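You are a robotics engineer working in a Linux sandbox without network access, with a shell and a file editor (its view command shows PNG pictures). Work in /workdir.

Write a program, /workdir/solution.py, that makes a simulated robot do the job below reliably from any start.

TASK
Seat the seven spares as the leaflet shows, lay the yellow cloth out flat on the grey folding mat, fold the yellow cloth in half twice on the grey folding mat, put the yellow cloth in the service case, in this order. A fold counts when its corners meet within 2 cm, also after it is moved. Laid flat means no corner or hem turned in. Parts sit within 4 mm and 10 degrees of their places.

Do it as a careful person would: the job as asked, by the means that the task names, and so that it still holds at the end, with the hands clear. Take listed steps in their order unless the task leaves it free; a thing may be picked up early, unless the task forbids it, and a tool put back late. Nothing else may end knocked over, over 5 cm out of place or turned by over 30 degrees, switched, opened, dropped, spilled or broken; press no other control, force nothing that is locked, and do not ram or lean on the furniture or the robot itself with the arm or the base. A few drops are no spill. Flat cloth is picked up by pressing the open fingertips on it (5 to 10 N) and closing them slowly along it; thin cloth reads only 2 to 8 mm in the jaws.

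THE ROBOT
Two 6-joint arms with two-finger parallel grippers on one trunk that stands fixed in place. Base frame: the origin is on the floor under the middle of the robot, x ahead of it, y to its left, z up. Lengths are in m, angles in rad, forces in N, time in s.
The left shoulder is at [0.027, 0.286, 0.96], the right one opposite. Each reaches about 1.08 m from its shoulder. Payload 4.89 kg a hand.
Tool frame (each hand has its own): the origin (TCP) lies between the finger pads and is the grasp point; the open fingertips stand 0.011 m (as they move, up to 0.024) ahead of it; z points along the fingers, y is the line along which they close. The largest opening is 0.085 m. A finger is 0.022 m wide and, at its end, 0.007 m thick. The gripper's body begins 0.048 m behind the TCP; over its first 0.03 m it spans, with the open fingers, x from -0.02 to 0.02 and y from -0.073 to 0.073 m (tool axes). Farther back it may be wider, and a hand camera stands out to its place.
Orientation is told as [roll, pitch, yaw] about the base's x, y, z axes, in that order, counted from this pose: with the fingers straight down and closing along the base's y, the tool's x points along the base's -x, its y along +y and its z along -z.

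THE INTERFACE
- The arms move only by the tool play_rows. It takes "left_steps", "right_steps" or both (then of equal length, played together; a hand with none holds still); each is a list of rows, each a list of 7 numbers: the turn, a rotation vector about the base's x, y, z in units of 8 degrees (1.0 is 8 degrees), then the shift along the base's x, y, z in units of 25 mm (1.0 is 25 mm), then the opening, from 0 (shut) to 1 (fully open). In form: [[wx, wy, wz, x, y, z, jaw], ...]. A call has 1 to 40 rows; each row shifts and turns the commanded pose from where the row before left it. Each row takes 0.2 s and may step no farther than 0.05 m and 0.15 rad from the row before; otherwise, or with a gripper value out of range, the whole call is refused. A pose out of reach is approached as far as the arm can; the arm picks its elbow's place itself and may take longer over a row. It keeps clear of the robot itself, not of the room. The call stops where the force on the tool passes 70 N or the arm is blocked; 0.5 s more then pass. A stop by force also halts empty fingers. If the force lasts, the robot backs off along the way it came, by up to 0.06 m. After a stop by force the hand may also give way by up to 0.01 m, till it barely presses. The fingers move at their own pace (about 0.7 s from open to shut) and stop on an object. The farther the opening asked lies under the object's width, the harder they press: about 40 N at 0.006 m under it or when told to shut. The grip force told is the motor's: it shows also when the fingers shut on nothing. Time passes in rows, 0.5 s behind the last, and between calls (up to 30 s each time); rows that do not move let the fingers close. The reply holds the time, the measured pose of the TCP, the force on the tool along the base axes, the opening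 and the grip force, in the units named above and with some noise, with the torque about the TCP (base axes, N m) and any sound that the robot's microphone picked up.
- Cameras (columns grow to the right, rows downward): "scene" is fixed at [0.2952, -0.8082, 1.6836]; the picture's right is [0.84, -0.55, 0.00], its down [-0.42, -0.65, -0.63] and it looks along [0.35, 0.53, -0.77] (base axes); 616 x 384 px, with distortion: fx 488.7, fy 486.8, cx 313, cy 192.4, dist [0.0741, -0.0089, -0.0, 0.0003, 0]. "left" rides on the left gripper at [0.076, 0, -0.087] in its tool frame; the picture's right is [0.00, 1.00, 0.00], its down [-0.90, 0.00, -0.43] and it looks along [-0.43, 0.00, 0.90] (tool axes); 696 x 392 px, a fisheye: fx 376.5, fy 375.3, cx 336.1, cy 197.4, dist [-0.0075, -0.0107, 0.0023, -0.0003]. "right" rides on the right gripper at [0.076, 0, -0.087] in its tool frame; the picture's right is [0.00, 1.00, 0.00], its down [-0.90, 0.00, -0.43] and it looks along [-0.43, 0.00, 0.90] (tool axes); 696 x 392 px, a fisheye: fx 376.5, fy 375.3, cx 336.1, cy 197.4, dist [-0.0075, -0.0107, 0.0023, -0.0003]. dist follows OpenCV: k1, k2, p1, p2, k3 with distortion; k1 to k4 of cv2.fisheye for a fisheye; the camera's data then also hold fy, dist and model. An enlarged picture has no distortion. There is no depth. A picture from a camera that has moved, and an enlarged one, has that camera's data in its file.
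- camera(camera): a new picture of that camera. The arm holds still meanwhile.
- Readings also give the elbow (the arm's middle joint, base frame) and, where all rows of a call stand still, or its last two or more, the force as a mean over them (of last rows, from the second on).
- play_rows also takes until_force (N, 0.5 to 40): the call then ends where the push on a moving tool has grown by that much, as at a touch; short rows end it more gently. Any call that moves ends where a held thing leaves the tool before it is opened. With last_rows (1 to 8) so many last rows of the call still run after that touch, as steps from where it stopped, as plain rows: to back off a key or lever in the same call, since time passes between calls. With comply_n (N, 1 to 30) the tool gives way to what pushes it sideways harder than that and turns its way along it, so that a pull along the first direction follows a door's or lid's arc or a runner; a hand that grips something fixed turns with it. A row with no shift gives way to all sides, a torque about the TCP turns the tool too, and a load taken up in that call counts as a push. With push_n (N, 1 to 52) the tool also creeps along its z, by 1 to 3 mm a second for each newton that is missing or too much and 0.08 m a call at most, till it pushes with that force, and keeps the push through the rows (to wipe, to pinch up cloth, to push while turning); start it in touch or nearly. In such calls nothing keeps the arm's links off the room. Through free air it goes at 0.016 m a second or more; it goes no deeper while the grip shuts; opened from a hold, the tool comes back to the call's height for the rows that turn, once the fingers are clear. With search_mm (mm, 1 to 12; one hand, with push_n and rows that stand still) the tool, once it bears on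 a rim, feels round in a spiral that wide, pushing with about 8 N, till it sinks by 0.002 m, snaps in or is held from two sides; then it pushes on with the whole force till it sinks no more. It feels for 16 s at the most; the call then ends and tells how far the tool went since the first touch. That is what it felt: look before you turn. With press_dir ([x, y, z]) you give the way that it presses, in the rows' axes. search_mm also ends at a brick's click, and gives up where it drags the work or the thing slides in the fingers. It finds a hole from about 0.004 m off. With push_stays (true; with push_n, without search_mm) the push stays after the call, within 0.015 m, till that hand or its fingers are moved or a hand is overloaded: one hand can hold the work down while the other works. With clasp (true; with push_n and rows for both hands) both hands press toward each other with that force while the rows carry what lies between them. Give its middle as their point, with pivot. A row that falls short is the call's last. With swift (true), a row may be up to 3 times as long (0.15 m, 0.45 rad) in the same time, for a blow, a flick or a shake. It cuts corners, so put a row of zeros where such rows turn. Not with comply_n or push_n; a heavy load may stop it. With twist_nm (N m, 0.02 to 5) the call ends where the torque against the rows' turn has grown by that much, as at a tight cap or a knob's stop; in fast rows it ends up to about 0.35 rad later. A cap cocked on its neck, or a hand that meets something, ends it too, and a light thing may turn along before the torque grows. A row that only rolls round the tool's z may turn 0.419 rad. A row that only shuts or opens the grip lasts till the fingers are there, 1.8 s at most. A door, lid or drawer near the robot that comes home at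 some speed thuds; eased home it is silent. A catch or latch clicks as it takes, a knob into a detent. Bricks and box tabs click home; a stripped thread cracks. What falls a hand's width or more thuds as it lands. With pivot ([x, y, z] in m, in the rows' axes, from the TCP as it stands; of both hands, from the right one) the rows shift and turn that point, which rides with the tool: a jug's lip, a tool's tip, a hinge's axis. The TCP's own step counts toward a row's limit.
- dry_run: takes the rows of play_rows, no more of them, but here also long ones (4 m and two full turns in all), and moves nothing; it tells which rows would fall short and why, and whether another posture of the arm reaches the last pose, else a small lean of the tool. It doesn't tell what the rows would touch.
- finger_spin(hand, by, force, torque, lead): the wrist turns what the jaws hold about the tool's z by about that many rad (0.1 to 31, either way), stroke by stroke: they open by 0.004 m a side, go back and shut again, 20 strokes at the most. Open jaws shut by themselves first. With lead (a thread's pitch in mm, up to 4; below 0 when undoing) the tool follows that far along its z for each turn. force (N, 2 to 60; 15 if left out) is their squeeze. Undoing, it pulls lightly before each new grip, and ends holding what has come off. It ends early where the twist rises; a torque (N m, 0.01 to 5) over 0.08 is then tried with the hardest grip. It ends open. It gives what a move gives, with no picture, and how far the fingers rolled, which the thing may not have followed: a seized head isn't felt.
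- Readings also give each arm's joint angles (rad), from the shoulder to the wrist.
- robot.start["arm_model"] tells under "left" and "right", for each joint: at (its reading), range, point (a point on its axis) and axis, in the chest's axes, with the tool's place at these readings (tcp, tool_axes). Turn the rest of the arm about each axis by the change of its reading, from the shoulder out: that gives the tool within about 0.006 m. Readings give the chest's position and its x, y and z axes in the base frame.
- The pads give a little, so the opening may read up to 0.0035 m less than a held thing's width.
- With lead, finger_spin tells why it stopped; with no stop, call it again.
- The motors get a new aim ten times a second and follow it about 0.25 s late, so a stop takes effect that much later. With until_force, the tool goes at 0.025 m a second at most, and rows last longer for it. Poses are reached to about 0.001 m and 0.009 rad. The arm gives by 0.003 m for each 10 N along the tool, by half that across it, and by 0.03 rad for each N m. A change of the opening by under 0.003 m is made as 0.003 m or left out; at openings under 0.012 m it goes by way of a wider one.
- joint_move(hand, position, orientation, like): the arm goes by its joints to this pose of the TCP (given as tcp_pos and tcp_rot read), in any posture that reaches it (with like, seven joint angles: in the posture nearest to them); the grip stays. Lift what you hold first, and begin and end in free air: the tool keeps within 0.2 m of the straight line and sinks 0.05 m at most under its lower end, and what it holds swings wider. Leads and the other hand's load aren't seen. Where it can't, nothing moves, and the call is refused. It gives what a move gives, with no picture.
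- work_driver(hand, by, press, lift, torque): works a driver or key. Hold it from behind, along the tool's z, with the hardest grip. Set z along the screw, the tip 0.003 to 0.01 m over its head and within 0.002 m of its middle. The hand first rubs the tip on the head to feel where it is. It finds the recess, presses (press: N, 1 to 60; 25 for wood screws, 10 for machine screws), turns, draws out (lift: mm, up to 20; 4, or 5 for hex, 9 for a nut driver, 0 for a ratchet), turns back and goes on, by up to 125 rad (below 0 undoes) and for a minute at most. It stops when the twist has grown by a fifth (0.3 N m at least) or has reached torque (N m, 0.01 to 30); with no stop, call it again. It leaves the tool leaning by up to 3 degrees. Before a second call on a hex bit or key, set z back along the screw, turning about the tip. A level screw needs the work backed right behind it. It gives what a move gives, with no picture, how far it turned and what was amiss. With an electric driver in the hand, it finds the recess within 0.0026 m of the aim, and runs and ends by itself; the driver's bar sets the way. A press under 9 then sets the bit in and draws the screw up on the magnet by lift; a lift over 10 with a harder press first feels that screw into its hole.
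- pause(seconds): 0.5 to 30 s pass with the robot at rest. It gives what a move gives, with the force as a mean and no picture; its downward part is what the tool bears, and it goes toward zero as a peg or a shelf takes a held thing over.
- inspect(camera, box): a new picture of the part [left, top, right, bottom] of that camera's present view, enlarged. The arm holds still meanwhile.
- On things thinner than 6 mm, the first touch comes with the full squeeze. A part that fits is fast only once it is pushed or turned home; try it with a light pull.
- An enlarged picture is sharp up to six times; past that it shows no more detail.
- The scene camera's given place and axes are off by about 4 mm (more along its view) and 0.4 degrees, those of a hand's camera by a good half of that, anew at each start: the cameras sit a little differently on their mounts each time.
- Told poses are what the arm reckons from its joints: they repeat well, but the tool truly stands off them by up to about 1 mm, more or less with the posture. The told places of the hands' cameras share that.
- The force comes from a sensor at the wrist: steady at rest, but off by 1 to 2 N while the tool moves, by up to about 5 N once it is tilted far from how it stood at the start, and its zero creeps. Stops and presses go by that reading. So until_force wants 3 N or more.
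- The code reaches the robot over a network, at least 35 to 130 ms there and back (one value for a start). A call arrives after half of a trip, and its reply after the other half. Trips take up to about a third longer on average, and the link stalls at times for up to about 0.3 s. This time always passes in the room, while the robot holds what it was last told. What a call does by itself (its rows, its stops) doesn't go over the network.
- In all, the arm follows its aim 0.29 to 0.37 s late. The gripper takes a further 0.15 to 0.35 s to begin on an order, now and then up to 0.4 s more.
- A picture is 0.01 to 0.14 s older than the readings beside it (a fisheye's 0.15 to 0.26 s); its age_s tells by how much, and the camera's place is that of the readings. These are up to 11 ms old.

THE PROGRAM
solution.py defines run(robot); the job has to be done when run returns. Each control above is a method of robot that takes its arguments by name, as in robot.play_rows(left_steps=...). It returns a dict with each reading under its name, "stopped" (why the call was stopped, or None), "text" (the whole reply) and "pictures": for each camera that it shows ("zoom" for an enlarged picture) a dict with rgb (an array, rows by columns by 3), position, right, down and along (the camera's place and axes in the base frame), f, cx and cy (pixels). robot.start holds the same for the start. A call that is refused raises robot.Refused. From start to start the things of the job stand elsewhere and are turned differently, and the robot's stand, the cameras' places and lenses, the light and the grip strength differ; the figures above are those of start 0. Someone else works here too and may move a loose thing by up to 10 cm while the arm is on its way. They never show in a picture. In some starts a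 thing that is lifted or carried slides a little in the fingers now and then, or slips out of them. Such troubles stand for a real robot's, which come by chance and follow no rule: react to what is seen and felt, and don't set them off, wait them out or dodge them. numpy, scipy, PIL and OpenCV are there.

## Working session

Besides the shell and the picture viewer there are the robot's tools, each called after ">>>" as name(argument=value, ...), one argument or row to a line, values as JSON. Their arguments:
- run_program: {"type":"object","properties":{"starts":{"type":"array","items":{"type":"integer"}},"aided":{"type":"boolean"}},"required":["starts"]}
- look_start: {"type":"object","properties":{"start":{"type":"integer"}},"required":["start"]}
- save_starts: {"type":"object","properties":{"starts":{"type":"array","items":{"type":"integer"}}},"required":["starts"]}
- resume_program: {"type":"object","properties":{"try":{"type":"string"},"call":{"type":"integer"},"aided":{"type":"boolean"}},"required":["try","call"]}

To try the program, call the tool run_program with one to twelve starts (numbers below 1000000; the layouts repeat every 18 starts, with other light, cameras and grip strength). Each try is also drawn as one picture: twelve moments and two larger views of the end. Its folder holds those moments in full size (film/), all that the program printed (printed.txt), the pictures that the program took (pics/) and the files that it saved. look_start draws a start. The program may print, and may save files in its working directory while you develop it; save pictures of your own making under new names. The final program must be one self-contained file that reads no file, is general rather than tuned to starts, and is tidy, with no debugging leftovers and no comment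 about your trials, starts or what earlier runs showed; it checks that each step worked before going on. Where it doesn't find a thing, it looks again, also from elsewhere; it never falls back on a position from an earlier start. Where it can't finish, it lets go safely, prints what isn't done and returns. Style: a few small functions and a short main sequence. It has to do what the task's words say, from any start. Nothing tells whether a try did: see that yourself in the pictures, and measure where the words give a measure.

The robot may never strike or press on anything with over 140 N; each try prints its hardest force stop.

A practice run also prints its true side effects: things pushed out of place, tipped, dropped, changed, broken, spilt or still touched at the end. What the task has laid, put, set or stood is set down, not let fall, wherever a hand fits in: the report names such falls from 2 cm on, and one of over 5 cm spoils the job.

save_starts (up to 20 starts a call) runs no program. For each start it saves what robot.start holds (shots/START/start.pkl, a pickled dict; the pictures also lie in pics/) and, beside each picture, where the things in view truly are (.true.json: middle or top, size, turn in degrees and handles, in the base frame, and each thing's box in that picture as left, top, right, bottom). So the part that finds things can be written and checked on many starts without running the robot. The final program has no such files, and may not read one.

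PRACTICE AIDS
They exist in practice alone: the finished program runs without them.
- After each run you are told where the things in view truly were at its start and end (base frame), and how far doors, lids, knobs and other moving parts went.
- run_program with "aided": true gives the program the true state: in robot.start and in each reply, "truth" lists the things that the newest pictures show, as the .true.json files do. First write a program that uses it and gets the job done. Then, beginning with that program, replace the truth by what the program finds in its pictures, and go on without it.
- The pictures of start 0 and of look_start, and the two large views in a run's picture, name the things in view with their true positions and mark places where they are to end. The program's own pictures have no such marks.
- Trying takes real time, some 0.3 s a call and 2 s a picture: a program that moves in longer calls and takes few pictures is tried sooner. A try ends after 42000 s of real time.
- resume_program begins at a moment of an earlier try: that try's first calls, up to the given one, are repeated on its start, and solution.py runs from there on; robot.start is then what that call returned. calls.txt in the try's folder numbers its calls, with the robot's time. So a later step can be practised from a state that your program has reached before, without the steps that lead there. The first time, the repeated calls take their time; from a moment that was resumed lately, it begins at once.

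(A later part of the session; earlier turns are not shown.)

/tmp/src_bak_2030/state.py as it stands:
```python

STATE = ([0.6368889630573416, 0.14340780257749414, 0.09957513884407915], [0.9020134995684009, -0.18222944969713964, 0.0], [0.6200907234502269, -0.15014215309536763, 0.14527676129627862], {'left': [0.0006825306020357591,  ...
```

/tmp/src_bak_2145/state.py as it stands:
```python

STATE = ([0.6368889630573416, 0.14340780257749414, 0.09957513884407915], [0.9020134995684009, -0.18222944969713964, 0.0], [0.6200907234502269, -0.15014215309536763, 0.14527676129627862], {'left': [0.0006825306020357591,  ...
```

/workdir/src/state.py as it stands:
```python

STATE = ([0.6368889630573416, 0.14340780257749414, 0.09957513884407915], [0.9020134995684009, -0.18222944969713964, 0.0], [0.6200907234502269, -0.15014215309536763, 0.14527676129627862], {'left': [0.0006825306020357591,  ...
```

```bash
cd /workdir; cat src/b_see.py; cat src/c_spares.py | head -260
```

```text
# ---------------------------------------------------------------- pictures

def trued(pic, mount):
    """The picture with its camera's place and axes corrected by mount (a turn and a shift)."""
    frame = np.array([pic['right'], pic['down'], pic['along']]).T
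    right, down, ahead = (frame @ Rotation.from_rotvec(mount[:3]).as_matrix()).T
    return dict(pic, right=right, down=down, along=ahead, position=pic['position'] + frame @ mount[3:])


def project(pic, points):
    frame = np.array([pic['right'], pic['down'], pic['along']]).T
    x, y, z = np.moveaxis((np.asarray(points, float) - pic['position']) @ frame, -1, 0)
    if pic.get('model') == 'fisheye':
        r = np.hypot(x, y) + 1e-12
        angle = np.arctan2(r, z)
        scale = angle * np.polyval([*pic['dist'][::-1], 1], angle ** 2) / r
    else:
        scale = 1 / np.maximum(z, 1e-6)
    return np.stack([pic['cx'] + pic['f'] * x * scale, pic['cy'] + pic.get('fy', pic['f']) * y * scale], -1)


def unproject(pic, pixel, z):
    """Where the ray through a pixel of an enlarged picture meets height z."""
    ray = (pixel - [pic['cx'], pic['cy']]) / pic['f'] @ np.array([pic['right'], pic['down']]) + pic['along']
    return pic['position'] + ray * (z - pic['position'][2]) / ray[2]


def sample(pic, places, z):
    """The colours at a grid of places (x, y) at height z, NaN where unseen."""
    u, v = np.moveaxis(project(pic, np.dstack([places, np.full(places.shape[:2], z)])), -1, 0).astype(np.float32)
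    return cv2.remap(pic['rgb'].astype(np.float32), u, v, cv2.INTER_LINEAR, borderValue=(np.nan,) * 3)


def grid(mid, half, px):
    """Places px apart round mid: rows along x, columns along y."""
    n = round(half / px)
    return mid[:2] + np.dstack(np.mgrid[-n:n + 1, -n:n + 1]) * px


def blur(image, sigma):
    return cv2.GaussianBlur(image, (0, 0), sigma)


def paint(image, colour):
    """How surely each pixel has a colour, from 0 to 1."""
    red, green, blue = np.moveaxis(np.log(image + 12), -1, 0)
    a, b = red - green, blue - green
    grey = (0.2 - abs(a), 0.2 - abs(b), (a + b) / 2 + 0.13)
    margins = {'green': (-0.05 - a, -0.04 - b, a + 0.7), 'red': (a - 1.1,), 'blue': (-0.5 - a, b - 0.05),
               'orange': (a - 0.08, 1 - a, -0.35 - b), 'brown': (a - 0.05, -0.25 - b),
               'amber': (a - 0.05, 0.6 - a, -0.85 - b), 'yellow': (a + 0.02, 0.45 - a, -0.6 - b),
               'pale': (0.18 - abs(a), b + 0.45, green - 5), 'grey': grey, 'dark': (*grey, 5.2 - green),
               'white': ((green - 5.22) / 6, 0.25 - abs(a)), 'black': ((4.5 - np.maximum(red, green)) / 18,)}[colour]
    return np.nan_to_num(np.clip(0.5 + 12 * np.min(margins, 0), 0, 1))


def edges(image):
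    """Edge directions as complex numbers of twice their angle, about 1 long on a clear edge."""
    dx, dy = np.nan_to_num(np.gradient(np.atleast_3d(blur(np.log(image + 25), 1)), axis=(0, 1)))
    field = ((dx + 1j * dy) ** 2).sum(-1)
    return field / (2.5 * blur(abs(field), 3) + 0.002)


def foam_only(image):
    """One channel in which the foam's top stands out from both the dark walls and the orange floors of its pockets."""
    shade = image[..., 2:] - 0.55 * image[..., :1]
    return 100 * np.clip(shade / np.median(np.r_[shade[shade > 8], 25]), 0.4, 1.3)


def circle(radius, x=0, y=0):
    """Outlines are given in mm and kept as rows of (x, y, normal) in m."""
    out = along(np.arange(0, 360, 7.5)).T
    return np.c_[([x, y] + radius * out) / 1000, out]


def stroke(a, b):
    dx, dy = unit(np.subtract(b, a))
    count = int(np.clip(norm(np.subtract(b, a)) / 2.5, 2, 14))
    return np.c_[np.linspace(a, b, count + 2)[1:-1] / 1000, np.tile([dy, -dx], (count, 1))]


def box(dx, dy, x=0, y=0):
    corners = np.array([[dx, dy], [-dx, dy], [-dx, -dy], [dx, -dy]]) + [x, y]
    return np.vstack([stroke(a, b) for a, b in zip(corners, np.roll(corners, -1, 0))])


def match(pics, marks, mid, reach, px, turns=(0,), floor=TABLE):
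    """Scores for every turn and place near mid. A mark is (mm above floor, outline, 'edge', 'rim' or colour, weight)."""
    pad = int(max(norm(shape[:, :2]).max() for _, shape, _, _ in marks) / px) + 2
    half = round(reach / px)
    size = 2 * half + 1
    score, seen = np.zeros((len(turns), size, size), np.float32), np.zeros((size, size))
    for pic in pics:
        maps = {z: sample(pic, grid(mid, (half + pad) * px, px), floor + z / 1000) for z in {mark[0] for mark in marks}}
        fields = {}
        for z, shape, cue, weight in marks:
            if (z, cue) not in fields:
                image = foam_only(maps[z]) if cue == 'rim' else maps[z]
                fields[z, cue] = edges(image) if cue in ('edge', 'rim') else paint(image, cue)
            field = fields[z, cue]
            for k, turn in enumerate(turns):
                cells = np.rint(turned(shape[:, :2], turn) / px).astype(int) + pad
                ways = (turned(shape[:, 2:], turn) @ [1, -1j]) ** 2 if np.iscomplexobj(field) else np.ones(len(shape))
                for (i, j), way in zip(cells, (ways * weight / len(shape)).tolist()):
                    score[k] += (field[i:i + size, j:j + size] * way).real
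        seen += ~np.isnan(maps[z][pad:-pad, pad:-pad, 0])
    return score / np.maximum(seen, min(2, len(pics))) / sum(max(mark[3], 0) for mark in marks)


def locate(pics, marks, mid, reach, px, turns=(0,), floor=TABLE):
    """The best score near mid and its pose (x, y, turn)."""
    score = match(pics, marks, mid, reach, px, turns, floor)
    k, i, j = np.unravel_index(score.argmax(), score.shape)
    return score.max(), np.r_[mid[:2] + (np.array([i, j]) - round(reach / px)) * px, turns[k]]


def calibrate(pics, landmarks, pose, px):
    """How a camera truly sits on its hand, from a thing's landmarks (mark, place on it) in several views."""
    sightings = []
    for pic in pics:
        for mark, spot in landmarks:
            score, at = locate([pic], [mark], placed(spot, pose), 50 * px, px, (pose[2],))
            z = TABLE + mark[0] / 1000
            if score > 0.3:
                sightings.append((pic, project(pic, [*at[:2], z]), z, spot))

    def misses(x):
        seen = [unproject(trued(pic, x[:6]), pixel, z)[:2] - placed(spot, x[6:]) for pic, pixel, z, spot in sightings]
        return np.r_[np.ravel(seen) / 0.0003, x[:3] / 0.004, x[3:6] / 0.0025]

    fit = least_squares(misses, np.r_[np.zeros(6), pose], loss='soft_l1', x_scale='jac')
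    log('   calib', len(sightings), np.degrees(fit.x[:3]), fit.x[3:6] * 1000, fit.x[6:], np.median(abs(fit.fun)) * 0.3)  #D
    return fit.x[:6], fit.x[6:]


# ---------------------------------------------------------------- finding the mat, the case and the spares

# Per spare, in m: radius, height, width between the pads, height of the fingertips over its foot.
SPARES = {'filter': (0.012, 0.049, 0.024, 0.027), 'grease': (0.020, 0.045, 0.040, 0.024),
          'oil': (0.015, 0.085, 0.030, 0.030), 'shock': (0.010, 0.061, 0.016, 0.034),
          'relay': (0.019, 0.044, 0.028, 0.024), 'cup': (0.015, 0.043, 0.014, 0.026)}
# Its bands from foot to top, in mm: from, to, radius, colour.
BANDS = {'filter': [(0, 8, 12, 'black'), (8, 41, 11.5, 'amber'), (41, 49, 12, 'black')],
         'grease': [(0, 34, 19.7, 'white'), (34, 45, 20, 'black')],
         'oil': [(0, 20, 15, 'white'), (20, 46, 15, 'red'), (46, 55, 13, 'white'), (61, 70, 8.4, 'red')],
         'shock': [(0, 28, 8, 'black'), (33, 45, 8, 'black'), (55, 61, 6, 'white')],
         'relay': [(0, 7, 14, 'black'), (7, 44, 13.5, 'orange')],
         'cup': [(0, 26, 13.5, 'blue'), (26, 38, 8.3, 'brown')]}
LOOKS = {
    ('filter', 'upright'): [(45, circle(12), 'edge', 2), (49, circle(7), 'dark', 1), (25, circle(9), 'green', -1),
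                            (49, circle(17), 'dark', -0.4), (49, circle(4), 'pale', -1)],
    ('grease', 'upright'): [(40, circle(20), 'edge', 1.5), (45, circle(16), 'grey', 1), (45, circle(4), 'pale', 0.5),
                            (20, circle(16), 'green', -1), (45, circle(16), 'pale', -0.7)],
    ('oil', 'upright'): [(48, circle(15), 'edge', 1), (67, circle(8.4), 'edge', 1), (70, circle(6), 'red', 1),
                         (53, circle(12.5), 'pale', 0.6), (20, circle(11), 'green', -1)],
    ('shock', 'upright'): [(58, circle(6), 'edge', 2), (61, circle(3.5), 'pale', 1), (61, circle(9), 'pale', -0.7),
                           (20, circle(5), 'green', -1), (20, circle(6), 'brown', -1), (20, circle(6), 'blue', -1)],
    ('relay', 'upright'): [(43, box(13.4, 13.4), 'edge', 2), (44, box(10, 10), 'orange', 1),
                           (22, circle(10), 'green', -1), (30, circle(28), 'orange', -0.4)],
    ('cup', 'upright'): [(19, circle(14), 'edge', 1), (43, circle(4.3), 'edge', 0.5), (19, circle(12), 'blue', 1.2),
                         (37, circle(5), 'blue', -0.6), (37, circle(5), 'green', -1)],
    ('grease', 'inverted'): [(42, circle(19.7), 'edge', 2), (45, circle(15), 'pale', 1), (45, circle(5), 'dark', -1)],
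    ('relay', 'inverted'): [(42, box(14, 14), 'edge', 2), (44, box(10, 10), 'dark', 1), (44, box(18, 18), 'dark', -1)]}


def lying_looks(name):
    """Marks of a spare on its side, about its middle, with its top toward +x."""
    axis, middle = max(band[2] for band in BANDS[name]), SPARES[name][1] * 500
    marks = []
    for a, b, r, colour in BANDS[name]:
        a, b, top = a - middle, b - middle, axis + 0.95 * r
        sides = [np.vstack([stroke((a, y), (b, y)) for y in (-out, out)]) for out in (r, r + 5)]
        ends = np.vstack([stroke((x, -0.6 * r), (x, 0.6 * r)) for x in (a, b)])
        marks += [(top if name == 'relay' else axis, sides[0], 'edge', (b - a) / 25), (top, ends, 'edge', 0.7),
                  (top, box(0.35 * (b - a), 0.55 * r, (a + b) / 2), colour, 1), (axis, sides[1], colour, -0.4)]
    return marks


LOOKS.update({(name, 'lying'): lying_looks(name) for name in SPARES})
LOOKS['cup', 'lying'][0] = (14, stroke((-19, -14), (-19, 14)), 'blue', 1)
LOOKS['cup', 'lying'] += [(14, box(17, 18, -8), 'blue', -1)]
LOOKS['grease', 'lying'] += [(38, box(3, 14, 17), 'white', -1), (38, box(14, 12, -6), 'white', 1)]
# The leaflet's order, with each pocket's place on the case (mm) and its outline.
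POCKETS = [('filter', (122.5, -62), circle(13.4)), ('grease', (119.5, 0), circle(21.4)),
           ('oil', (122.5, 62), circle(16.4)), ('shock', (64.5, -24), circle(9.4)),
           ('relay', (64.5, 23), box(15.4, 15.4)), ('cup', (66.5, -69), circle(16.4)), ('cup', (66.5, 69), circle(16.4))]
FOAM = [(19, shape + np.r_[spot, 0, 0] / 1000, 'rim', 1) for _, spot, shape in POCKETS]
CASE = [(22, box(152, 96), 'edge', 2), (10, box(70, 70, -59), 'orange', 1),
        (19, stroke((94, -80), (94, 80)), 'dark', 1), (0, box(175, 119), 'orange', -1)]
MAT = [(2, box(178, 178), 'edge', 1), (2, box(165, 165), 'grey', 1), (2, box(165, 165), 'green', -0.5),
       (0, box(190, 190), 'green', 0.5)]
LEAFLET = [(0, stroke((0, -210), (0, 210)), 'edge', 1), (10, stroke((4, -205), (4, 205)), 'pale', 1),
           (0, stroke((-12, -200), (-12, 200)), 'pale', -0.7), (0, stroke((-12, -200), (-12, 200)), 'green', 0.5),
           *[(10, stroke((4, y - 8), (4, y + 8)), 'pale', 0.2 if abs(y) < 210 else -0.3) for y in (-220, -200, 200, 220)]]
MAT_TOP, CASE_FLOOR, FOAM_TOP = TABLE + 0.002, TABLE + 0.004, TABLE + 0.019
Spare = namedtuple('Spare', 'name pose state floor sure', defaults=('upright', TABLE, True))


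def search(arms, hand, marks, name, near=None):
    """Find a large thing from high up, from elsewhere if the first view does not show it."""
    side = 1 if hand == 'left' else -1
    for x, y in (0.42, 0.25), (0.6, 0.2), (0.5, 0.45), (0.55, 0.02):
        arms.go(hand, dict(p=[x, side * y, TABLE + 0.46], yaw=0))
        mid, reach = (np.array([x + 0.2, side * y]), 0.45) if near is None else (near, 0.2)
        score, pose = locate([arms.look(hand)], marks, mid, reach, 0.003, range(-30, 31, 3))
        log('   search', name, score, pose)  #D
        if score > 0.6:
            return pose
    raise Unfinished(f'the {name} was not found')


def find_mat(arms):
    """Find the mat and calibrate the left camera on its corners."""
    mat = search(arms, 'left', MAT, 'folding mat')
    pics = [arms.view('left', np.r_[mat[:2], MAT_TOP], 0.27, height, yaw, back=0.06)
            for height, yaw in ((0.36, 0), (0.36, 90), (0.22, 90), (0.22, -90), (0.36, -90))]
    _, mat = locate(pics, MAT[:1], mat, 0.015, 0.001, mat[2] + np.arange(-3, 3.1, 0.5))
    corners = [((2, np.vstack([stroke((-15 * a, 0), (-70 * a, 0)), stroke((0, -15 * b), (0, -70 * b))]), 'edge', 1),
                0.1775 * np.array([a, b])) for a in (1, -1) for b in (1, -1)]
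    arms.mount['left'], mat = calibrate(pics, corners, mat, 0.0004)
    log('   mat', mat, [t['top'] for t in arms.thing('mat')])  #D
    return mat


def pocket(k, case):
    return np.r_[placed(np.divide(POCKETS[k][1], 1000), case), case[2]]


def foam_view(arms, case, height=0.17, yaw=0):
    return arms.view('right', np.r_[placed([0.094, 0], case), FOAM_TOP], 0.12, height, yaw, back=0)


def sight_case(pic, case, filled=0):
    """The case's pose from its rim and empty pockets, or None if they are not about where they were."""
    marks = FOAM[filled:] + [(24, box(152, 96), 'edge', 1)]
    score, rough = locate([pic], marks, case, 0.03, 0.0008, case[2] + np.arange(-6, 6.1, 1))
    _, pose = locate([pic], marks, rough, 0.003, 0.00025, rough[2] + np.arange(-1.2, 1.3, 0.2))
    log('   case', round(score, 2), pose)  #D
    return pose if score > 0.4 else None


def find_case(arms, filled=0, case=None):
    """The case's pose; it is searched for if it is not where it last stood."""
    for yaw in 0, -90, 90, 0:
        rough = search(arms, 'right', CASE, 'service case') if case is None else case
        pic = foam_view(arms, rough, yaw=yaw) if FOAM[filled:] else arms.view('right', np.r_[rough[:2], FOAM_TOP], 0.2, 0.32, yaw)
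        case = sight_case(pic, rough, filled)
        if case is not None:
            return case
    raise Unfinished('the pockets of the case were not found')


def calibrate_on_case(arms, case):
    pics = [foam_view(arms, case, height, yaw) for height, yaw in ((0.14, 0), (0.14, -90), (0.28, -90), (0.28, 90), (0.14, 90))]
    landmarks = [((19, shape, 'rim', 1), np.divide(spot, 1000)) for _, spot, shape in POCKETS]
    arms.mount['right'], case = calibrate(pics, landmarks, case, 0.0002)
    return case


def floor_at(places, scene):
    """The height of what a spare would lie on."""
    x, y = np.moveaxis(local(places, scene.case), -1, 0)
    in_case, on_mat = (abs(x) < 0.152) & (abs(y) < 0.096), abs(local(places, scene.mat)).max(-1) < 0.178
    return np.select([in_case & (x > 0.035), in_case, on_mat], [FOAM_TOP, CASE_FLOOR, MAT_TOP], TABLE)


def off_limits(places, scene):
    """Where no loose spare can be: the leaflet, which has pictures of them, and the pockets already filled."""
    x, y = np.moveaxis(local(places, scene.leaflet), -1, 0)
    filled = [norm(places - pocket(k, scene.case)[:2]) < 0.012 for k in range(scene.filled)]
    return np.any([(x > -0.008) & (abs(y) < 0.228 + np.clip(x, 0, 0.06)), *filled], 0)


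def turns_of(name, state, step):
    return np.arange(0, 360 if state == 'lying' else 90 if name == 'relay' else 1, step)


def spot_spares(arms, scene, mid, names, fallen=False):
    """Likely places of the named spares, best first, from three views round mid; fallen also seeks toppled ones."""
    pics = [arms.view('right', np.r_[mid + [dx, dy], TABLE], 0.27, 0.38, yaw, 5)
            for dx, dy, yaw in ((0.04, 0.05, 55), (-0.04, 0, 0), (0.04, -0.02, -55))]
    pickle.dump((pics, mid, scene.case, names, arms.truth), open('fs_%03d.pkl' % arms.n, 'wb'))  #D
    half, px = (0.27, 0.0015) if fallen else (0.36, 0.0012)
    places = grid(mid, half, px)
    floors = floor_at(places, scene)
    on_table = match(pics, [(0, circle(30), 'green', 1)], mid, half, px)[0] > 0.3
    free = (on_table | fallen & (floors > TABLE)) & ~off_limits(places, scene)
    scores = {name: np.max([match(pics, marks, mid, half, px, turns_of(*kind, 15), floor).max(0) * (abs(floors - floor) < 0.01)
                            for kind, marks in LOOKS.items() if kind[0] == name and (fallen or kind[1] == 'upright')
                            for floor in (TABLE, FOAM_TOP)[:1 + fallen]], 0) for name in set(names)}
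    found, names = [], list(names)
    while names:
        name = max(names, key=lambda name: (scores[name] * free).max())
        best = np.unravel_index((scores[name] * free).argmax(), free.shape)
        log('   spare', name, scores[name][best].round(2), places[best])  #D
        if (scores[name] * free)[best] > (0.3 if fallen else 0.4):
            found.append(Spare(name, np.r_[places[best], 0]))
            free &= norm(places - places[best]) > 0.025
        names.remove(name)
    return found


def filter_heading(pics, pose, floor):
    """Where a lying filter's top points: only at its foot a groove dims the end of the yellow paper."""
    strip = placed(np.dstack(np.meshgrid(np.arange(-0.021, 0.021, 0.0001), np.linspace(-0.003, 0.003, 20))), pose)
    vote = 0
    for pic in pics:
        yellow = np.nan_to_num(sample(pic, strip, floor + 0.0235).mean(0) @ [1, 0, -1])
        paper = yellow[yellow >= 0.3 * np.median(yellow)]
        vote += paper[-10:-2].mean() / paper[-30:-15].mean() - paper[2:10].mean() / paper[15:30].mean()
    log('   filter vote', vote)  #D
    return pose[2] + 180 * (vote < 0)


def examine(arms, scene, name, at):
    """The named spare near a point, exactly, from two close views; None if it is not there."""
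    for _ in range(2):
        pics = [arms.view('right', np.r_[at[:2], TABLE + 0.03], 0.075, 0.17, yaw, back=0) for yaw in (-50, 50)]
        under = float(floor_at(at[:2], scene))
        fits = [(*locate(pics, marks, at, 0.03, 0.001, turns_of(*kind, 10), floor), kind, floor) for kind, marks in LOOKS.items()
                for floor in {under, min(under, CASE_FLOOR) if kind[1] == 'upright' else under}]
        score, pose, kind, floor = max(fits, key=lambda fit: fit[0] + 0.12 * (fit[2][0] == name))
        log('   examine', arms.n, name, pose, floor, ['%s %s %.2f' % (*f[2], f[0]) for f in sorted(fits, key=lambda f: -f[0])[:3]], [((t['centre'][:2] - pose[:2]) * 1000, t['tilt']) for t in arms.thing(name) if norm(t['centre'][:2] - pose[:2]) < 0.04])  #D
        if kind[0] != name or score < 0.4 or off_limits(pose[:2], scene):
            return None
        if norm(pose[:2] - at[:2]) < 0.015 and floor_at(pose[:2], scene) == under:
            break
        at = pose
    turns = pose[2] + np.arange(-7.5, 7.6, 1.5) if len(turns_of(*kind, 10)) > 1 else (0,)
    _, pose = locate(pics, LOOKS[kind], pose, 0.002, 0.00025, turns, floor)
    if kind[1] != 'upright': pickle.dump((pics, name, kind, pose, floor, arms.truth), open('ex_%03d.pkl' % arms.n, 'wb'))  #D
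    if kind == ('filter', 'lying'):
        pose[2] = filter_heading(pics, pose, floor)
    return Spare(name, pose, kind[1], floor, score > 0.55 or floor == TABLE)


def tries_at(at, failures):
    return sum(norm(at[:2] - failure[:2]) < 0.008 for failure in failures)


def find_spare(arms, scene, name, guesses, failures):
    """A spare at a guessed place or wherever it has got to, but not where three attempts have failed."""
    areas = [guess[:2] for guess in guesses[:1]]
    areas += list(placed([[0.03, -0.23], [0.03, 0.1], [0.03, -0.5], [0.28, -0.3], [0.03, 0.4]], scene.case))
    wider = (spare.pose for mid in areas for spare in spot_spares(arms, scene, mid, [name] * 4, fallen=True))
    for at in chain(guesses, wider):
        spare = tries_at(at, failures) < 3 and examine(arms, scene, name, at)
        if spare and tries_at(spare.pose, failures) < 3:
            return spare
    raise Unfinished(f'the {name} was not found')


# ---------------------------------------------------------------- seating the spares

DROP = []  #D
def grip_height(name, floor):
    return floor + SPARES[name][3] + tip_ahead(SPARES[name][2])


def obstacles(scene):
    """Points (x, y, z) on the case's walls, the leaflet and the other spares."""
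    walls = [np.linspace((x, -0.094), (x, 0.094), 40) for x in (-0.15, 0.035, 0.15)]
    walls += [np.linspace((-0.15, y), (0.15, y), 60) for y in (-0.094, 0.094)]
    points = [(*at, TABLE + 0.024) for at in placed(np.vstack(walls), scene.case)]
    points += [(*placed([0.36 * z, y], scene.leaflet), TABLE + z) for z in (0.03, 0.08, 0.14) for y in np.linspace(-0.22, 0.22, 45)]
    seated = [Spare(POCKETS[k][0], pocket(k, scene.case), floor=CASE_FLOOR) for k in range(scene.filled)]
    for name, pose, _, floor, _ in scene.loose + seated:
        radius, height = SPARES[name][:2]
        for r, z in (radius, min(height, 0.024 if name == 'cup' else 0.058)), (0.008, height):
            points += [(*pose[:2] + r * along(a), floor + z) for a in range(0, 360, 20)]
    return np.array(points)


def clearance(at, yaw, opening, tips, scene):
    """The least room round the open hand with its fingertips at height tips, up to 2 cm."""
    points = obstacles(scene)
    points = points[points[:, 2] > tips]
    x, y = abs(local(points, np.r_[at[:2], yaw])).T
    up = points[:, 2] - tips
    out = np.minimum(0.073, opening / 2 + np.interp(up, [0, 0.02, 0.04, 0.06], [0.008, 0.011, 0.026, 0.05]))
    return np.maximum(x - np.interp(up, [0.025, 0.04], [0.012, 0.02]), y - out).min(initial=0.02)


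def best_yaw(spare, gap, scene):
    """The hand's yaw with the most room round a standing spare."""
    _, _, width, tips = SPARES[spare.name]
    yaws = wrap(spare.pose[2], 90) + np.array([-90, 0, 90]) if spare.name == 'relay' else np.arange(-90, 91, 10)
    return max(yaws[abs(yaws) < 105],
               key=lambda yaw: clearance(spare.pose, yaw, width + gap, spare.floor + tips - 0.003, scene) - 2e-5 * abs(yaw))


def holds(arms, name):
    return abs(arms.width('right') - SPARES[name][2]) < 0.0045
```

```bash
cd /workdir; cat src/c_spares.py | tail -200; cat src/m_spares.py; cat show.sh show2.sh; ls dev; nproc
```

```text
def let_go(arms, gap=0.01):
    arms.go('right', dict(w=min(OPEN, arms.width('right') + gap)))
    arms.go('right', dict(by=[0, 0, 0.09]), step=0.02)


def lower(arms, at, z, **goal):
    """Lower the right hand until it feels something; gives how far over z that is."""
    arms.go('right', dict(p=[*at, z - 0.011], **goal), step=0.002, until_force=4)
    return arms.pos('right')[2] - z


def pick(arms, spare, scene):
    """Grip a standing spare, checking on the way down that it is still there; tells whether it is in the hand."""
    name, pose, _, floor, _ = spare
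    _, height, width, _ = SPARES[name]
    arms.go('right', dict(p=[*pose[:2], TABLE + 0.15], yaw=best_yaw(spare, 0.018, scene), w=width + 0.018),
            dict(p=[*pose[:2], floor + min(height, 0.055) + 0.03]), step=0.03)
    pic = arms.look('right', np.r_[pose[:2], floor + 0.04], 0.04)
    still_there, _ = locate([pic], LOOKS[name, 'upright'], pose, 0.004, 0.0004, (pose[2],), floor)
    log('   still %.2f' % still_there)  #D
    if still_there > 0.15 and arms.go('right', dict(p=[*pose[:2], grip_height(name, floor)]), step=0.005, until_force=5):
        arms.go('right', dict(w=width - 0.012))
        arms.say('grip', 'right')  #D
        if holds(arms, name):
            return True
    let_go(arms)
    return False


def carry(arms, to, yaw, scene, radius, below):
    """Carry a spare that ends below under the hand over a point, as low as may be; tells whether it is still held."""
    start, points, width = arms.pos('right')[:2], obstacles(scene), arms.width('right')

    def needed(via):
        path = np.vstack([np.linspace(start, via, 40), np.linspace(via, to, 40)])
        gap = norm(points[:, None, :2] - path).min(1)
        return max([TABLE + 0.024 + below, *points[gap < radius + 0.006, 2] + below,
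                    *points[gap < width / 2 + 0.03, 2] + tip_ahead(width)]) + 0.012

    via = min([(start + to) / 2 + r * along(a) for r in (0, 0.04, 0.08) for a in range(90, 271, 45)], key=needed)
    z = needed(via)
    log('   carry foot %.3f' % (z - below - TABLE), via - (start + to) / 2)  #D
    for goal in dict(p=[*start, z]), dict(p=[*via, z], yaw=yaw), dict(p=[*to, z]):
        if not arms.go('right', goal, step=0.022) and arms.reading['stopped'] or arms.width('right') < arms.jaw['right'] + 0.004:
            arms.say('LOST', 'right')  #D
            return False
        if DROP and scene.filled not in DROP and np.random.default_rng(arms.n + int(start[0] * 1e5)).random() < (0.3 if goal['p'][0] == start[0] else 1):  #D
            DROP.append(scene.filled); arms.go('right', dict(by=[*(to - via) * 0.6 * (arms.n % 3 > 0) * ('yaw' in goal), 0.005], tilt=(25, 10))); arms.go('right', dict(w=0.07)); arms.go('right', dict(by=[0, 0, 0.03], tilt=(0, 0))); return False  #D
    return True


def load(arms):
    """The force and torque on the right hand, at rest."""
    readings = [arms.robot.pause(seconds=0.5) for _ in range(2)]
    arms.n += 2  #D
    return np.mean([[r['right_mean force'], r['right_wrist_torque']] for r in readings], 0)


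def insert(arms, name, at):
    """Lower the held spare into its pocket. Where it lands on the rim, the wrist's torque tells on which side."""
    z = grip_height(name, CASE_FLOOR)
    spots = at + np.array([r * along(a) for r, n in ((0, 1), (0.0017, 6), (0.0034, 12)) for a in np.arange(n) * 360 / n])
    odds = -norm(spots - at) / 0.002
    for _ in range(5):
        spot = spots[odds.argmax()]
        arms.go('right', dict(p=[*spot, z + 0.024]), step=0.015)
        free = load(arms)
        high = lower(arms, spot, z)
        arms.say('down %.1f' % (high * 1000), 'right')  #D
        if high > 0.003 and holds(arms, name):
            arms.move({'right': {}, 'n': 6}, push_n=7, push_stays=True)
            force, torque = load(arms) - free
            contact = (np.array([-torque[1], torque[0]]) - (z - CASE_FLOOR) * force[:2]) / max(force[2], 5)
            arms.say('push %.1f' % ((arms.pos('right')[2] - z) * 1000), 'right'); log('     lever', contact * 1000)  #D
            if name == 'filter' or norm(contact) < 0.004:
                arms.move({'right': {}, 'n': 6}, push_n=25)
                arms.say('firm %.1f' % ((arms.pos('right')[2] - z) * 1000), 'right')  #D
            odds -= 10 * (norm(spots - spot) < 0.001) + (spots - spot) @ contact / (norm(spots - spot) + 0.001) / 0.005
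        if not holds(arms, name) or arms.pos('right')[2] - z < 0.0095:
            return holds(arms, name)
    return False


def press_home(arms, name, at):
    """Press a spare to the floor of its pocket with the shut fingers; tells whether its top ends at the right height."""
    z = CASE_FLOOR + SPARES[name][1] + tip_ahead(0)
    arms.go('right', dict(p=[*at, z + 0.035], w=0), dict(p=[*at, z + 0.016]), step=0.015)
    high = lower(arms, at, z)
    for force in 20, 35, 50:
        arms.say('top %.1f' % (high * 1000), 'right')  #D
        if high > 0.0015:
            arms.move({'right': {}, 'n': 8}, push_n=force)
            arms.go('right', dict(p=[*at, z + high + 0.003]))
            high = lower(arms, at, z)
        else: break  #D
    arms.go('right', dict(by=[0, 0, 0.06]), step=0.02)
    return -0.008 < high < 0.003


def seat(arms, spare, scene):
    """Bring a standing spare into the next pocket; tells whether it sits. If it will not go in, it is put back."""
    name, target = spare.name, pocket(scene.filled, scene.case)
    if norm(spare.pose[:2] - target[:2]) < 0.003 and spare.floor == CASE_FLOOR:
        return press_home(arms, name, target[:2])
    if not pick(arms, spare, scene):
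        return False
    home_yaw, yaw = arms.angles('right')[0], best_yaw(Spare(name, target, floor=CASE_FLOOR), 0.01, scene)
    size = SPARES[name][0], grip_height(name, 0)
    inserted = carry(arms, target[:2], yaw, scene, *size) and insert(arms, name, target[:2])
    if not inserted and holds(arms, name) and carry(arms, spare.pose[:2], home_yaw, scene, *size):
        lower(arms, spare.pose[:2], grip_height(name, spare.floor))
    let_go(arms)
    return inserted and press_home(arms, name, target[:2])


def fetch(arms, spare, scene, bench, tries):
    """Lay a fallen spare along the bench, a free spot of the mat; tells whether the grip found it."""
    name, pose, state, floor, _ = spare
    height, across = SPARES[name][1], max(band[2] for band in BANDS[name]) / 500
    tips = floor + (0.003 if state == 'lying' else height - 0.018)
    grips = [(placed([x * height, 0], pose), 0, across + 0.014) for x in (0, -0.2, 0.2, -0.45, 0.45)]
    if height < 0.07:
        length = height if state == 'lying' else across
        grips[3:3] = [(placed([0, y], pose), 90, length + 0.014) for y in (0, -0.008, 0.008)]
    grips.sort(key=lambda grip: -min(0.002, clearance(grip[0], pose[2] + grip[1], grip[2], tips + 0.003, scene)))
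    at, turn, opening = grips[2 * tries]
    arms.go('right', dict(p=[*at, TABLE + 0.15], yaw=wrap(pose[2] + turn + 25, 180) - 25, w=opening), dict(p=[*at, tips + 0.06]))
    arms.go('right', dict(p=[*at, tips + tip_ahead(opening - 0.02)]), step=0.004, until_force=5)
    z = arms.pos('right')[2] - floor
    arms.go('right', dict(w=0))
    arms.say('fetch', 'right')  #D
    gripped = arms.width('right') > 0.006
    if gripped and carry(arms, bench[:2], bench[2] + turn, scene, height / 2 + norm(at - pose[:2]), z):
        arms.go('right', dict(p=[*bench[:2], MAT_TOP + z + 0.02]), step=0.02)
        lower(arms, bench[:2], MAT_TOP + z)
    let_go(arms, 0.016)
    return gripped


def roll_over(arms, spare, yaw):
    """Turn a spare on the bench by a quarter turn: an inverted one onto its side, a lying one onto its foot."""
    name, pose, state, _, _ = spare
    radius, height, _, _ = SPARES[name]
    if state == 'lying':
        yaw, ahead, before, after = 35 + wrap(pose[2] - 35), 0.034 - height / 2, max(0.026, radius + 0.008), 0.034
    else:
        ahead, before, after = 0.012, 0.036, radius + 0.012
    at = placed([ahead, 0], np.r_[pose[:2], yaw])
    arms.go('right', dict(p=[*at, TABLE + 0.12], yaw=yaw, w=2 * radius + 0.02), dict(tilt=(-50, 0)),
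            dict(p=[*at, MAT_TOP + before + 0.04], tilt=(-50, 0)))
    arms.go('right', dict(p=[*at, MAT_TOP + before], tilt=(-50, 0)), step=0.004, until_force=5)
    arms.go('right', dict(w=0))
    arms.say('roll', 'right')  #D
    arms.go('right', dict(by=[0, 0, 0.025]), dict(p=[*at, MAT_TOP + after + 0.018], tilt=(40, 0)), step=0.015)
    lower(arms, at, MAT_TOP + after, tilt=(40, 0))
    arms.say('rolled', 'right')  #D
    let_go(arms, 0.03)
    arms.go('right', dict(p=[*at, TABLE + 0.15]))


def seat_next(arms, scene):
    """Seat the leaflet's next spare; if it has fallen over, it is first stood up on the mat."""
    names = [name for name, _, _ in POCKETS[scene.filled:]]
    bench = placed([-0.07, -0.055], scene.mat)
    bench = np.r_[bench, heading(bench - ARM_ROOT['right'][:2]) - 95]
    guesses, failures, stale = [], [], all(other.name != names[0] for other in scene.loose)
    for attempt in range(18):
        if stale:
            scene.loose, stale = spot_spares(arms, scene, placed([0.03, -0.23], scene.case), names), False
        spare = find_spare(arms, scene, names[0], guesses + [other.pose for other in scene.loose if other.name == names[0]], failures)
        scene.loose = [other for other in scene.loose if norm(other.pose[:2] - spare.pose[:2]) > 0.02]
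        period = 180 if spare.state == 'lying' else 90 if spare.name == 'relay' else 1
        if spare.state == 'upright':
            sits = seat(arms, spare, scene)
            log('SEAT', scene.filled, spare.name, attempt, sits)  #D
            guesses, stale, scene.filled = [arms.pos('right')], True, scene.filled + sits
            scene.case = find_case(arms, scene.filled, scene.case)
            if sits:
                return
            failures += [spare.pose] * (1 if spare.sure else 2)
            continue
        if norm(spare.pose[:2] - bench[:2]) < 0.04 and abs(wrap(spare.pose[2] - bench[2], period)) < 11:
            roll_over(arms, spare, bench[2])
        elif not fetch(arms, spare, scene, bench, tries_at(spare.pose, failures)):
            failures += [spare.pose] * (1 if spare.sure else 2)
        guesses = [arms.pos('right')]
    raise Unfinished(f'the {names[0]} could not be seated')


def survey(arms):
    """Find the mat, the leaflet and the case, and calibrate both hand cameras on them."""
    arms.move({hand: dict(by=[0, 0, TABLE + 0.46 - arms.pos(hand)[2]]) for hand in HANDS})
    arms.park('right')
    mat = find_mat(arms)
    arms.park('left')
    case = calibrate_on_case(arms, find_case(arms))
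    leaflet = search(arms, 'right', LEAFLET, 'leaflet', placed([0.36, 0.03], case))
    return SimpleNamespace(mat=mat, leaflet=leaflet, case=case, loose=[], filled=0)


def run(robot):
    arms = Arms(robot)
    try:
        scene = survey(arms)
        
        while scene.filled < len(POCKETS):
            seat_next(arms, scene)
    except Unfinished as e:
        print('not done:', e)
    except Exception:  #D
        import traceback; log(traceback.format_exc()); print('BUG')  #D
    arms.say('end', 'right')  #D
#!/bin/bash
cd /workdir; R=$(ls -d runs/0* | tail -1); echo $R; cut -c1-${3:-180} $R/log.txt; python3 dev/sheet.py ${1:-4} ${2:-450} $(ls $R/sv_*.jpg)
#!/bin/bash
# show2.sh NRUNS COLS WIDTH [skip first k pictures]
cd /workdir; L=""
for R in $(ls -d runs/0* | tail -$1); do echo $R; grep -v "^VARIANT\|^START\|   edge" $R/log.txt | tail -n +4 | cut -c1-170; L="$L $(ls $R/sv_*.jpg | tail -n +$((${4:-1}+1)))"; done
python3 dev/sheet.py $2 $3 $L
cal0.py
cal1.py
col.py
e1.py
e2.py
e3.py
e4.py
e5.py
e6.py
e7.py
e8.py
e9.py
flat1.py
flat2.py
lib0.py
lib1.py
lib2.py
pin.py
prof.py
see.py
sheet.py
sl.py
sp.py
state.py
t1.py
t10.py
t11.py
t2.py
t3.py
t4.py
t5.py
t6.py
t7.py
t8.py
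t9.py
tail.py
tops.py
vis0.py
zs.py
2
```

```bash
cd /workdir; ls -lt --time-style=+%H:%M src/m_* | awk '{print $6,$7}' | tr '\n' ' '; echo; for f in m_x2 m_x4 m_y2 m_z2; do echo "== $f"; cat src/$f.py | cut -c1-200; done; ls runs | wc -l
```

```text
23:15 src/m_v4.py 21:48 src/m_cloth.py 21:41 src/m_v3.py 20:42 src/m_v2.py 20:16 src/m_v1.py 20:02 src/m_w6.py 19:51 src/m_w5.py 19:05 src/m_w4.py 18:58 src/m_w3.py 18:45 src/m_w2.py 16:35 src/m_w1.py 16:18 src/m_z5.py 16:03 src/m_z4.py 14:20 src/m_z3.py 14:10 src/m_z2.py 13:41 src/m_z1.py 12:35 src/m_y5.py 12:31 src/m_y4.py 12:15 src/m_y2.py 12:11 src/m_y3.py 11:21 src/m_y1.py 09:40 src/m_flat.py 09:32 src/m_x5.py 09:29 src/m_x3.py 09:25 src/m_x4.py 09:07 src/m_x2.py 05:24 src/m_x1.py 04:51 src/m_drop.py 04:51 src/m_spares.py 03:08 src/m_cal.py 
== m_x2


def edge_lay(arms, mat, centre, depth):
    edge = mat[0] - 0.218
    def both(x, d, z, yaw=90):
        return {h: dict(p=[x, centre[1] + s * d / 2, z], yaw=-s * yaw, tilt=lean(h, np.array([x, centre[1] + s * d / 2, z]), -s * yaw, True)) for h, s in SIDE.items()}
    d = arms.pos('left')[1] - arms.pos('right')[1]; x = arms.pos('left')[0]
    arms.move(both(x + 0.08, d, 0.95), both(edge + 0.05, d, 1.08), step=0.04)
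    arms.move(both(edge + 0.05, 0.33, 1.08), step=0.005, until_force=3); arms.say('taut', *HANDS)
    d = arms.pos('left')[1] - arms.pos('right')[1]; log('   span', d); d -= 0.005
    sideview(arms, np.r_[edge + 0.05, centre[1], 0.95], 'hang', 0.2)
    x = centre[0] + L / 2 - depth * 0.707
    arms.move(both(edge - 0.04, d, 1.08), both(edge - 0.04, d, 0.82), step=0.04)
    arms.move(both(edge + 0.04, d, 0.80), both(x - 0.08, d, 0.79), both(x, d, 0.78, 45), step=0.03)
    outs = {h: unit([1, s]) for h, s in SIDE.items()}
    sweep(arms, {h: (np.array([x, centre[1] + s * d / 2]) + outs[h] * depth, outs[h]) for h, s in SIDE.items()}, depth, 0.7465)


def run(robot):
    arms = Arms(robot); mat = np.array([0.638, 0.143, 0]); centre = mat[:2] + [-0.015, 0.01]
    C = topview(arms, mat, 'start')
    for k in range(2):
        Q = square(C)
        if plough(arms, {'left': (Q['nl'][:2], unit([-1, 1])), 'right': (Q['nr'][:2], unit([-1, -1]))}, gap=0.005):
            edge_lay(arms, mat, centre, 0.031)
        else:
            arms.move({h: dict(w=0.04) for h in HANDS}, {h: dict(by=[0, 0, 0.05]) for h in HANDS})
        C = topview(arms, mat, 'round%d' % k)
== m_x4


def run(robot):
    arms = Arms(robot); h = 'right'
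    C, _ = truth_cloth(arms); Q = square(C)
    arms.go('left', dict(p=[0.5, 0.3, 1.0], yaw=0))
    c = Q['fr'][:2]; out = unit([1, -1])
    observe(arms, 'left', c, -135, dist=0.15, height=0.08, pitch=42) if 0 else None
    trials = [('fr', unit([1, -1]), 0.03, 0.004, 0), ('fr', unit([1, -1]), 0.03, 0.004, 4), ('nr', unit([-1, -1]), 0.03, 0.004, 4)]
    for k, (name, out, w, gap, tilt) in enumerate(trials):
        c = Q[name][:2]
        if k == 0: observe(arms, 'left', c, -120, dist=0.17, height=0.09, pitch=40)
        if k == 2: observe(arms, 'left', c, -50, dist=0.17, height=0.09, pitch=40)
        yaw = 90 + wrap(heading(out), 180)
        g = grip_pose(h, c + out * (gap - w / 2), yaw, w, 0.743); g['tilt'] = g['tilt'] + [0, -tilt * np.sign(along(yaw + 90) @ out)]
        arms.go(h, {**g, 'p': g['p'] + [0, 0, 0.05]}); arms.go(h, {**g, 'p': g['p'] + [0, 0, 0.003]}, step=0.02)
        P = np.r_[c - out * 0.012, 0.75]
        arms.move({h: {}, 'n': 4}, push_n=7, push_stays=True); arms.say('press', h); log('   T', arms.reading[h + '_wrist_torque'])
        snap(arms, 'left', P, 0.035, 'press%d' % k)
        arms.move({h: dict(by=[*(-out * (w - 0.014) / 2), 0], w=0.014), 'n': 4}, push_n=7, push_stays=True); arms.say('half', h)
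        snap(arms, 'left', P, 0.035, 'half%d' % k)
        arms.move({h: dict(w=0)}, push_n=7); arms.say('shut', h)
        snap(arms, 'left', P, 0.035, 'shut%d' % k)
        arms.go(h, dict(by=[0, 0, 0.03]), step=0.015); arms.say('lift', h)
        snap(arms, 'left', P + [0, 0, 0.015], 0.035, 'lift%d' % k)
        arms.go(h, dict(by=[0, 0, -0.022]), step=0.015)
        arms.move({h: dict(by=[*(out * 0.02), 0], w=0.04), 'n': 4}, {h: {}, 'n': 2})
        arms.go(h, dict(by=[0, 0, 0.05]))
        snap(arms, 'left', P, 0.035, 'left%d' % k)
        Q = square(np.array(arms.thing('yellow cloth')[0]['own_corners']))
== m_y2


def let_out(arms, way, hands):
    arms.move(each(hands, 4, w=0.04, by=[*(-way * 0.014), 0.012]), each(hands, 5), each(hands, 5, by=[*(way * 0.05), 0]), each(hands, 3), each(hands, 3, by=[0, 0, 0.05]))


def run(robot):
    arms, scene = resumed(robot, STATE)
    cloth = find_cloth(arms, scene, scene.mat)
    nr, fr, fl, nl = corners_of(cloth)
    g = 0.06 / CLOTH
    out = turned(unit(fl - fr), -90)
    hems = dict(left=Tip(fl + g * (fr - fl), out), right=Tip(fr + g * (fl - fr), out)); dst = dict(left=nl + g * (nr - nl), right=nr + g * (nl - nr))
    yaws = {h: heading(out) - 90 * s for h, s in SIDE.items()}
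    pinch(arms, hems, yaws)
    turn_over(arms, hems, dst, 1)
    let_out(arms, -out, HANDS)
    iron(arms, {h: Tip(dst[h], -out) for h in HANDS}, yaws, 2)
    iron(arms, {'left': Tip(nl, unit(unit(nl - nr) - out))}, {'left': -135}, 2)
    stand_by(arms, 'right', scene)
    cloth = see_cloth(arms, scene, (nr + nl) / 2 + 0.07 * out)
    nr, fr, fl, nl = corners_of(cloth); log('sides', sides_of(corners_of(cloth)))
    out = turned(unit(fr - nr), -90)
    hem = {'left': Tip(nr + 0.06 * unit(fr - nr), out)}; dst = {'left': nl + 0.06 * unit(fl - nl)}
    yaws = {'left': heading(out) + 90}
    pinch(arms, hem, yaws, 2)
    snap(arms, 'left', arms.pos('left') - [0, 0, 0.02], 0.07, 'grip2')
    turn_over(arms, hem, dst, 2, 45)
    snap(arms, 'left', np.r_[dst['left'] + 0.04 * out, 0.76], 0.09, 'over2')
    let_out(arms, -out, ['left'])
    snap(arms, 'left', np.r_[dst['left'] + 0.04 * out, 0.76], 0.09, 'rel2')
    iron(arms, {'left': Tip(dst['left'], -out)}, yaws, 4)
    snap(arms, 'left', np.r_[dst['left'] + 0.04 * out, 0.76], 0.09, 'iron2')
    cloth = see_cloth(arms, scene, (nr + fl) / 2 - 0.07 * out)
    nr, fr, fl, nl = corners_of(cloth); log('sides', sides_of(corners_of(cloth)))
    stand_by(arms, 'left', scene)
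    out = turned(unit(nl - nr), 90)
    hem = Tip(nl + 0.05 * unit(nr - nl), out)
    yaw = wrap(heading(out) - 90)
    pinch(arms, {'right': hem}, {'right': yaw}, 4)
    snap(arms, 'right', arms.pos('right') - [0, 0, 0.02], 0.07, 'grip4')
    end = placed([-0.059 - 0.069 + BITE, 0.019], scene.case)
    arms.go('right', tips_at('right', hem.at - 0.07 * out, MAT_TOP + 0.08, yaw, 0), tips_at('right', hem.at - 0.07 * out, MAT_TOP + 0.14, yaw, 0), step=0.02)
    sideview(arms, arms.pos('right') - [0, 0, 0.07], 'hang', 0.12)
    arms.go('right', *[tips_at('right', end + [s, 0], CASE_FLOOR + h, 90, 0) for s, h in ((0.07, 0.14), (0.055, 0.11), (0.03, 0.07), (0.01, 0.04), (0, 0.016))], step=0.015)
    sideview(arms, arms.pos('right') - [0, 0, 0.02], 'laid', 0.12)
    arms.go('right', dict(w=0.035), dict(by=[0, 0, 0.08]), step=0.015)
    pic = arms.view('right', np.r_[placed([-0.059, 0], scene.case), 0.75], 0.11, 0.2)
    snap(arms, 'right', np.r_[placed([-0.059, 0], scene.case), 0.75], 0.11, 'end')
== m_z2


def arch(arms, hand, tip, yaw, at, span, close, reopen=True):
    out = closing_way(yaw, tip)
    def goal(w, z=0.001):
        return {hand: tips_at(hand, tip.at - out * (at + 0.0035 + w / 2), MAT_TOP + z, yaw, w)}
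    g = goal(span)
    arms.move({hand: {**g[hand], 'p': g[hand]['p'] + [*-0.016 * out, 0.03]}}, each([hand], 3), {hand: {**g[hand], 'p': g[hand]['p'] + [*-0.012 * out, 0.016]}, 'n': 2}, {**raised(g, 0.001), 'n': 4}, st
    arms.move(each([hand], 4), {**goal(span - close), 'n': 5}, each([hand], 3), push_n=7)
    snap(arms, hand, np.r_[tip.at - 0.02 * tip.out, 0.75], 0.04, 'arch%d' % (close * 1000))
    if reopen: arms.move({**goal(span), 'n': 5}, each([hand], 3), push_n=7)
    arms.move(each([hand], 3, by=[0, 0, 0.05]))
    snap(arms, hand, np.r_[tip.at - 0.02 * tip.out, 0.75], 0.04, 'done%d' % (close * 1000))


def run(robot):
    arms, scene = resumed(robot, STATE)
    cloth = find_cloth(arms, scene, scene.mat)
    found = flaws(cloth)
    tip = found[0]; hand = 'right'
    yaw, cost = hand_yaw(hand, tip, 0, scene); yaw = heading(tip.out) + 90
    stand_by(arms, 'left', scene)
    iron(arms, {hand: tip}, {hand: yaw}, 1)
    snap(arms, hand, np.r_[tip.at - 0.02 * tip.out, 0.75], 0.04, 'iron')
    g = {hand: tips_at(hand, tip.at - tip.out * 0.025, MAT_TOP + 0.001, yaw, 0.02)}
    arms.move({hand: {**g[hand], 'p': g[hand]['p'] + [*-0.016 * tip.out, 0.03]}}, each([hand], 3), {hand: {**g[hand], 'p': g[hand]['p'] + [*-0.012 * tip.out, 0.016]}, 'n': 2}, {**raised(g, 0.001), 'n'
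    arms.move(each([hand], 4), push_n=10, push_stays=True)
    snap(arms, hand, np.r_[tip.at - 0.02 * tip.out, 0.75], 0.04, 'held')
    robot.pause(seconds=20)
    arms.move(each([hand], 3, by=[0, 0, 0.05]))
    snap(arms, hand, np.r_[tip.at - 0.02 * tip.out, 0.75], 0.04, 'long')
    for close in 0.005, 0.01, 0.016:
        arch(arms, hand, tip, yaw, 0.008, 0.036, close)
    stand_by(arms, 'right', scene)
    tip = found[1]; hand = 'left'; yaw = heading(tip.out) - 90
    hover(arms, {hand: tips_at(hand, tip.at - 0.03 * tip.out, MAT_TOP, yaw, 0.036)})
    for close in 0.006, 0.014:
        arch(arms, hand, tip, yaw, 0.012, 0.036, close)
    cloth = find_cloth(arms, scene, scene.mat)
    flaws(cloth)
184
```

```bash
cd /workdir; ls runs | awk -F_ '{print $1}' | sort | uniq -c | awk '{printf "%s:%s ", $2,$1}'; echo; for r in runs/070_*; do echo -n "$r "; grep -E "^FLAT" $r/log.txt | head -1 | tr '\n' ' '; grep -A1 -E "^FLAT" $r/log.txt | grep GAPS | head -1 | cut -d"z" -f2; done; cat dev/tops.py; cat dev/sheet.py; cat dev/state.py
```

```text
002:1 003:1 004:1 005:4 006:4 007:6 008:1 009:6 010:8 011:1 012:1 013:1 014:12 015:7 016:4 017:4 018:8 019:6 020:5 021:8 022:4 023:5 024:5 025:1 026:1 027:1 028:1 029:1 030:1 031:10 032:1 033:1 034:1 035:1 036:1 037:1 038:1 039:1 040:10 041:1 042:1 043:1 044:6 045:1 046:1 047:1 048:1 049:1 050:1 051:1 052:1 053:1 054:1 055:1 056:1 057:1 058:1 059:1 060:1 061:1 062:1 063:1 064:1 065:1 066:1 067:1 068:1 069:1 070:12 071:1 
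runs/070_start0 FLAT 192 381  [ 5. 16. 13.  7.] 0.98
runs/070_start1 FLAT 508 1134  [13. 17.  4.  8.] 0.97
runs/070_start12 FLAT 125 228  [ 0. 16.  0. 14.] 0.99
runs/070_start13 FLAT 188 390  [ 0. 13.  7. 15.] 0.98
runs/070_start14 runs/070_start17 FLAT 163 320  [14.  0. 11.  0.] 0.99
runs/070_start2 FLAT 163 334  [ 0. 10.  5.  0.] 0.99
runs/070_start3 FLAT 162 324  [0. 4. 7. 8.] 0.99
runs/070_start4 FLAT 111 209  [ 0. 11.  0.  1.] 1.0
runs/070_start5 FLAT 113 202  [0. 5. 6. 0.] 0.97
runs/070_start8 FLAT 158 327  [10.  0.  0.  3.] 1.0
runs/070_start9 FLAT 121 240  [ 6. 23.  4. 10.] 0.97
import sys, glob, cv2, numpy as np
sys.path.insert(0,'dev'); from sheet import sheet
run, size = sys.argv[1], int(sys.argv[2]); ims=[]
for a in sys.argv[3:]:
    s, *r = a.split(':'); lo, hi = (int(r[0]), int(r[1])) if r else (0, 9999)
    for x in sorted(glob.glob('runs/%s_start%s/sv_*_left.jpg'%(run,s))+glob.glob('runs/%s_start%s/sv_*_right.jpg'%(run,s))):
        n=int(x.split('sv_')[1][:3])
        if lo<=n<=hi:
            im=cv2.resize(cv2.imread(x),(size,size),interpolation=cv2.INTER_AREA); cv2.putText(im,'%s:%d'%(s,n),(3,18),0,0.6,(255,255,255),2); ims.append(im)
sheet(ims,1800//size,size)
import sys, cv2, numpy as np, glob, os
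def sheet(files, cols, w, out='/tmp/a.png', h=None):
    ims = []
    for f in files:
        im = cv2.imread(f) if isinstance(f, str) else f
        s = w / im.shape[1]
        if h: s = min(s, h / im.shape[0])
        im = cv2.resize(im, None, fx=s, fy=s, interpolation=cv2.INTER_AREA if s < 1 else cv2.INTER_CUBIC)
        if isinstance(f, str):
            t = '/'.join(f.split('/')[-3::2])[:-4] if f.count('/') > 1 else f
            cv2.putText(im, t, (3, 14), 0, 0.45, (0, 0, 0), 3); cv2.putText(im, t, (3, 14), 0, 0.45, (255, 255, 255), 1)
        ims.append(im)
    rows = []
    for i in range(0, len(ims), cols):
        r = ims[i:i + cols]; H = max(x.shape[0] for x in r)
        row = np.zeros((H, w * cols, 3), np.uint8)
        for j, x in enumerate(r): row[:x.shape[0], j * w:j * w + min(w, x.shape[1])] = x[:, :w]
        rows.append(row)
    cv2.imwrite(out, np.vstack(rows))
if __name__ == '__main__':
    sheet(sys.argv[3:], int(sys.argv[1]), int(sys.argv[2]))
import pickle, sys, numpy as np
m = pickle.load(open('runs/%s/scene.pkl' % sys.argv[1], 'rb'))
open('src/state.py', 'w').write('\nSTATE = %r\n' % ((m[0].tolist(), m[1].tolist(), m[2].tolist(), {h: v.tolist() for h, v in m[3].items()}),))
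```

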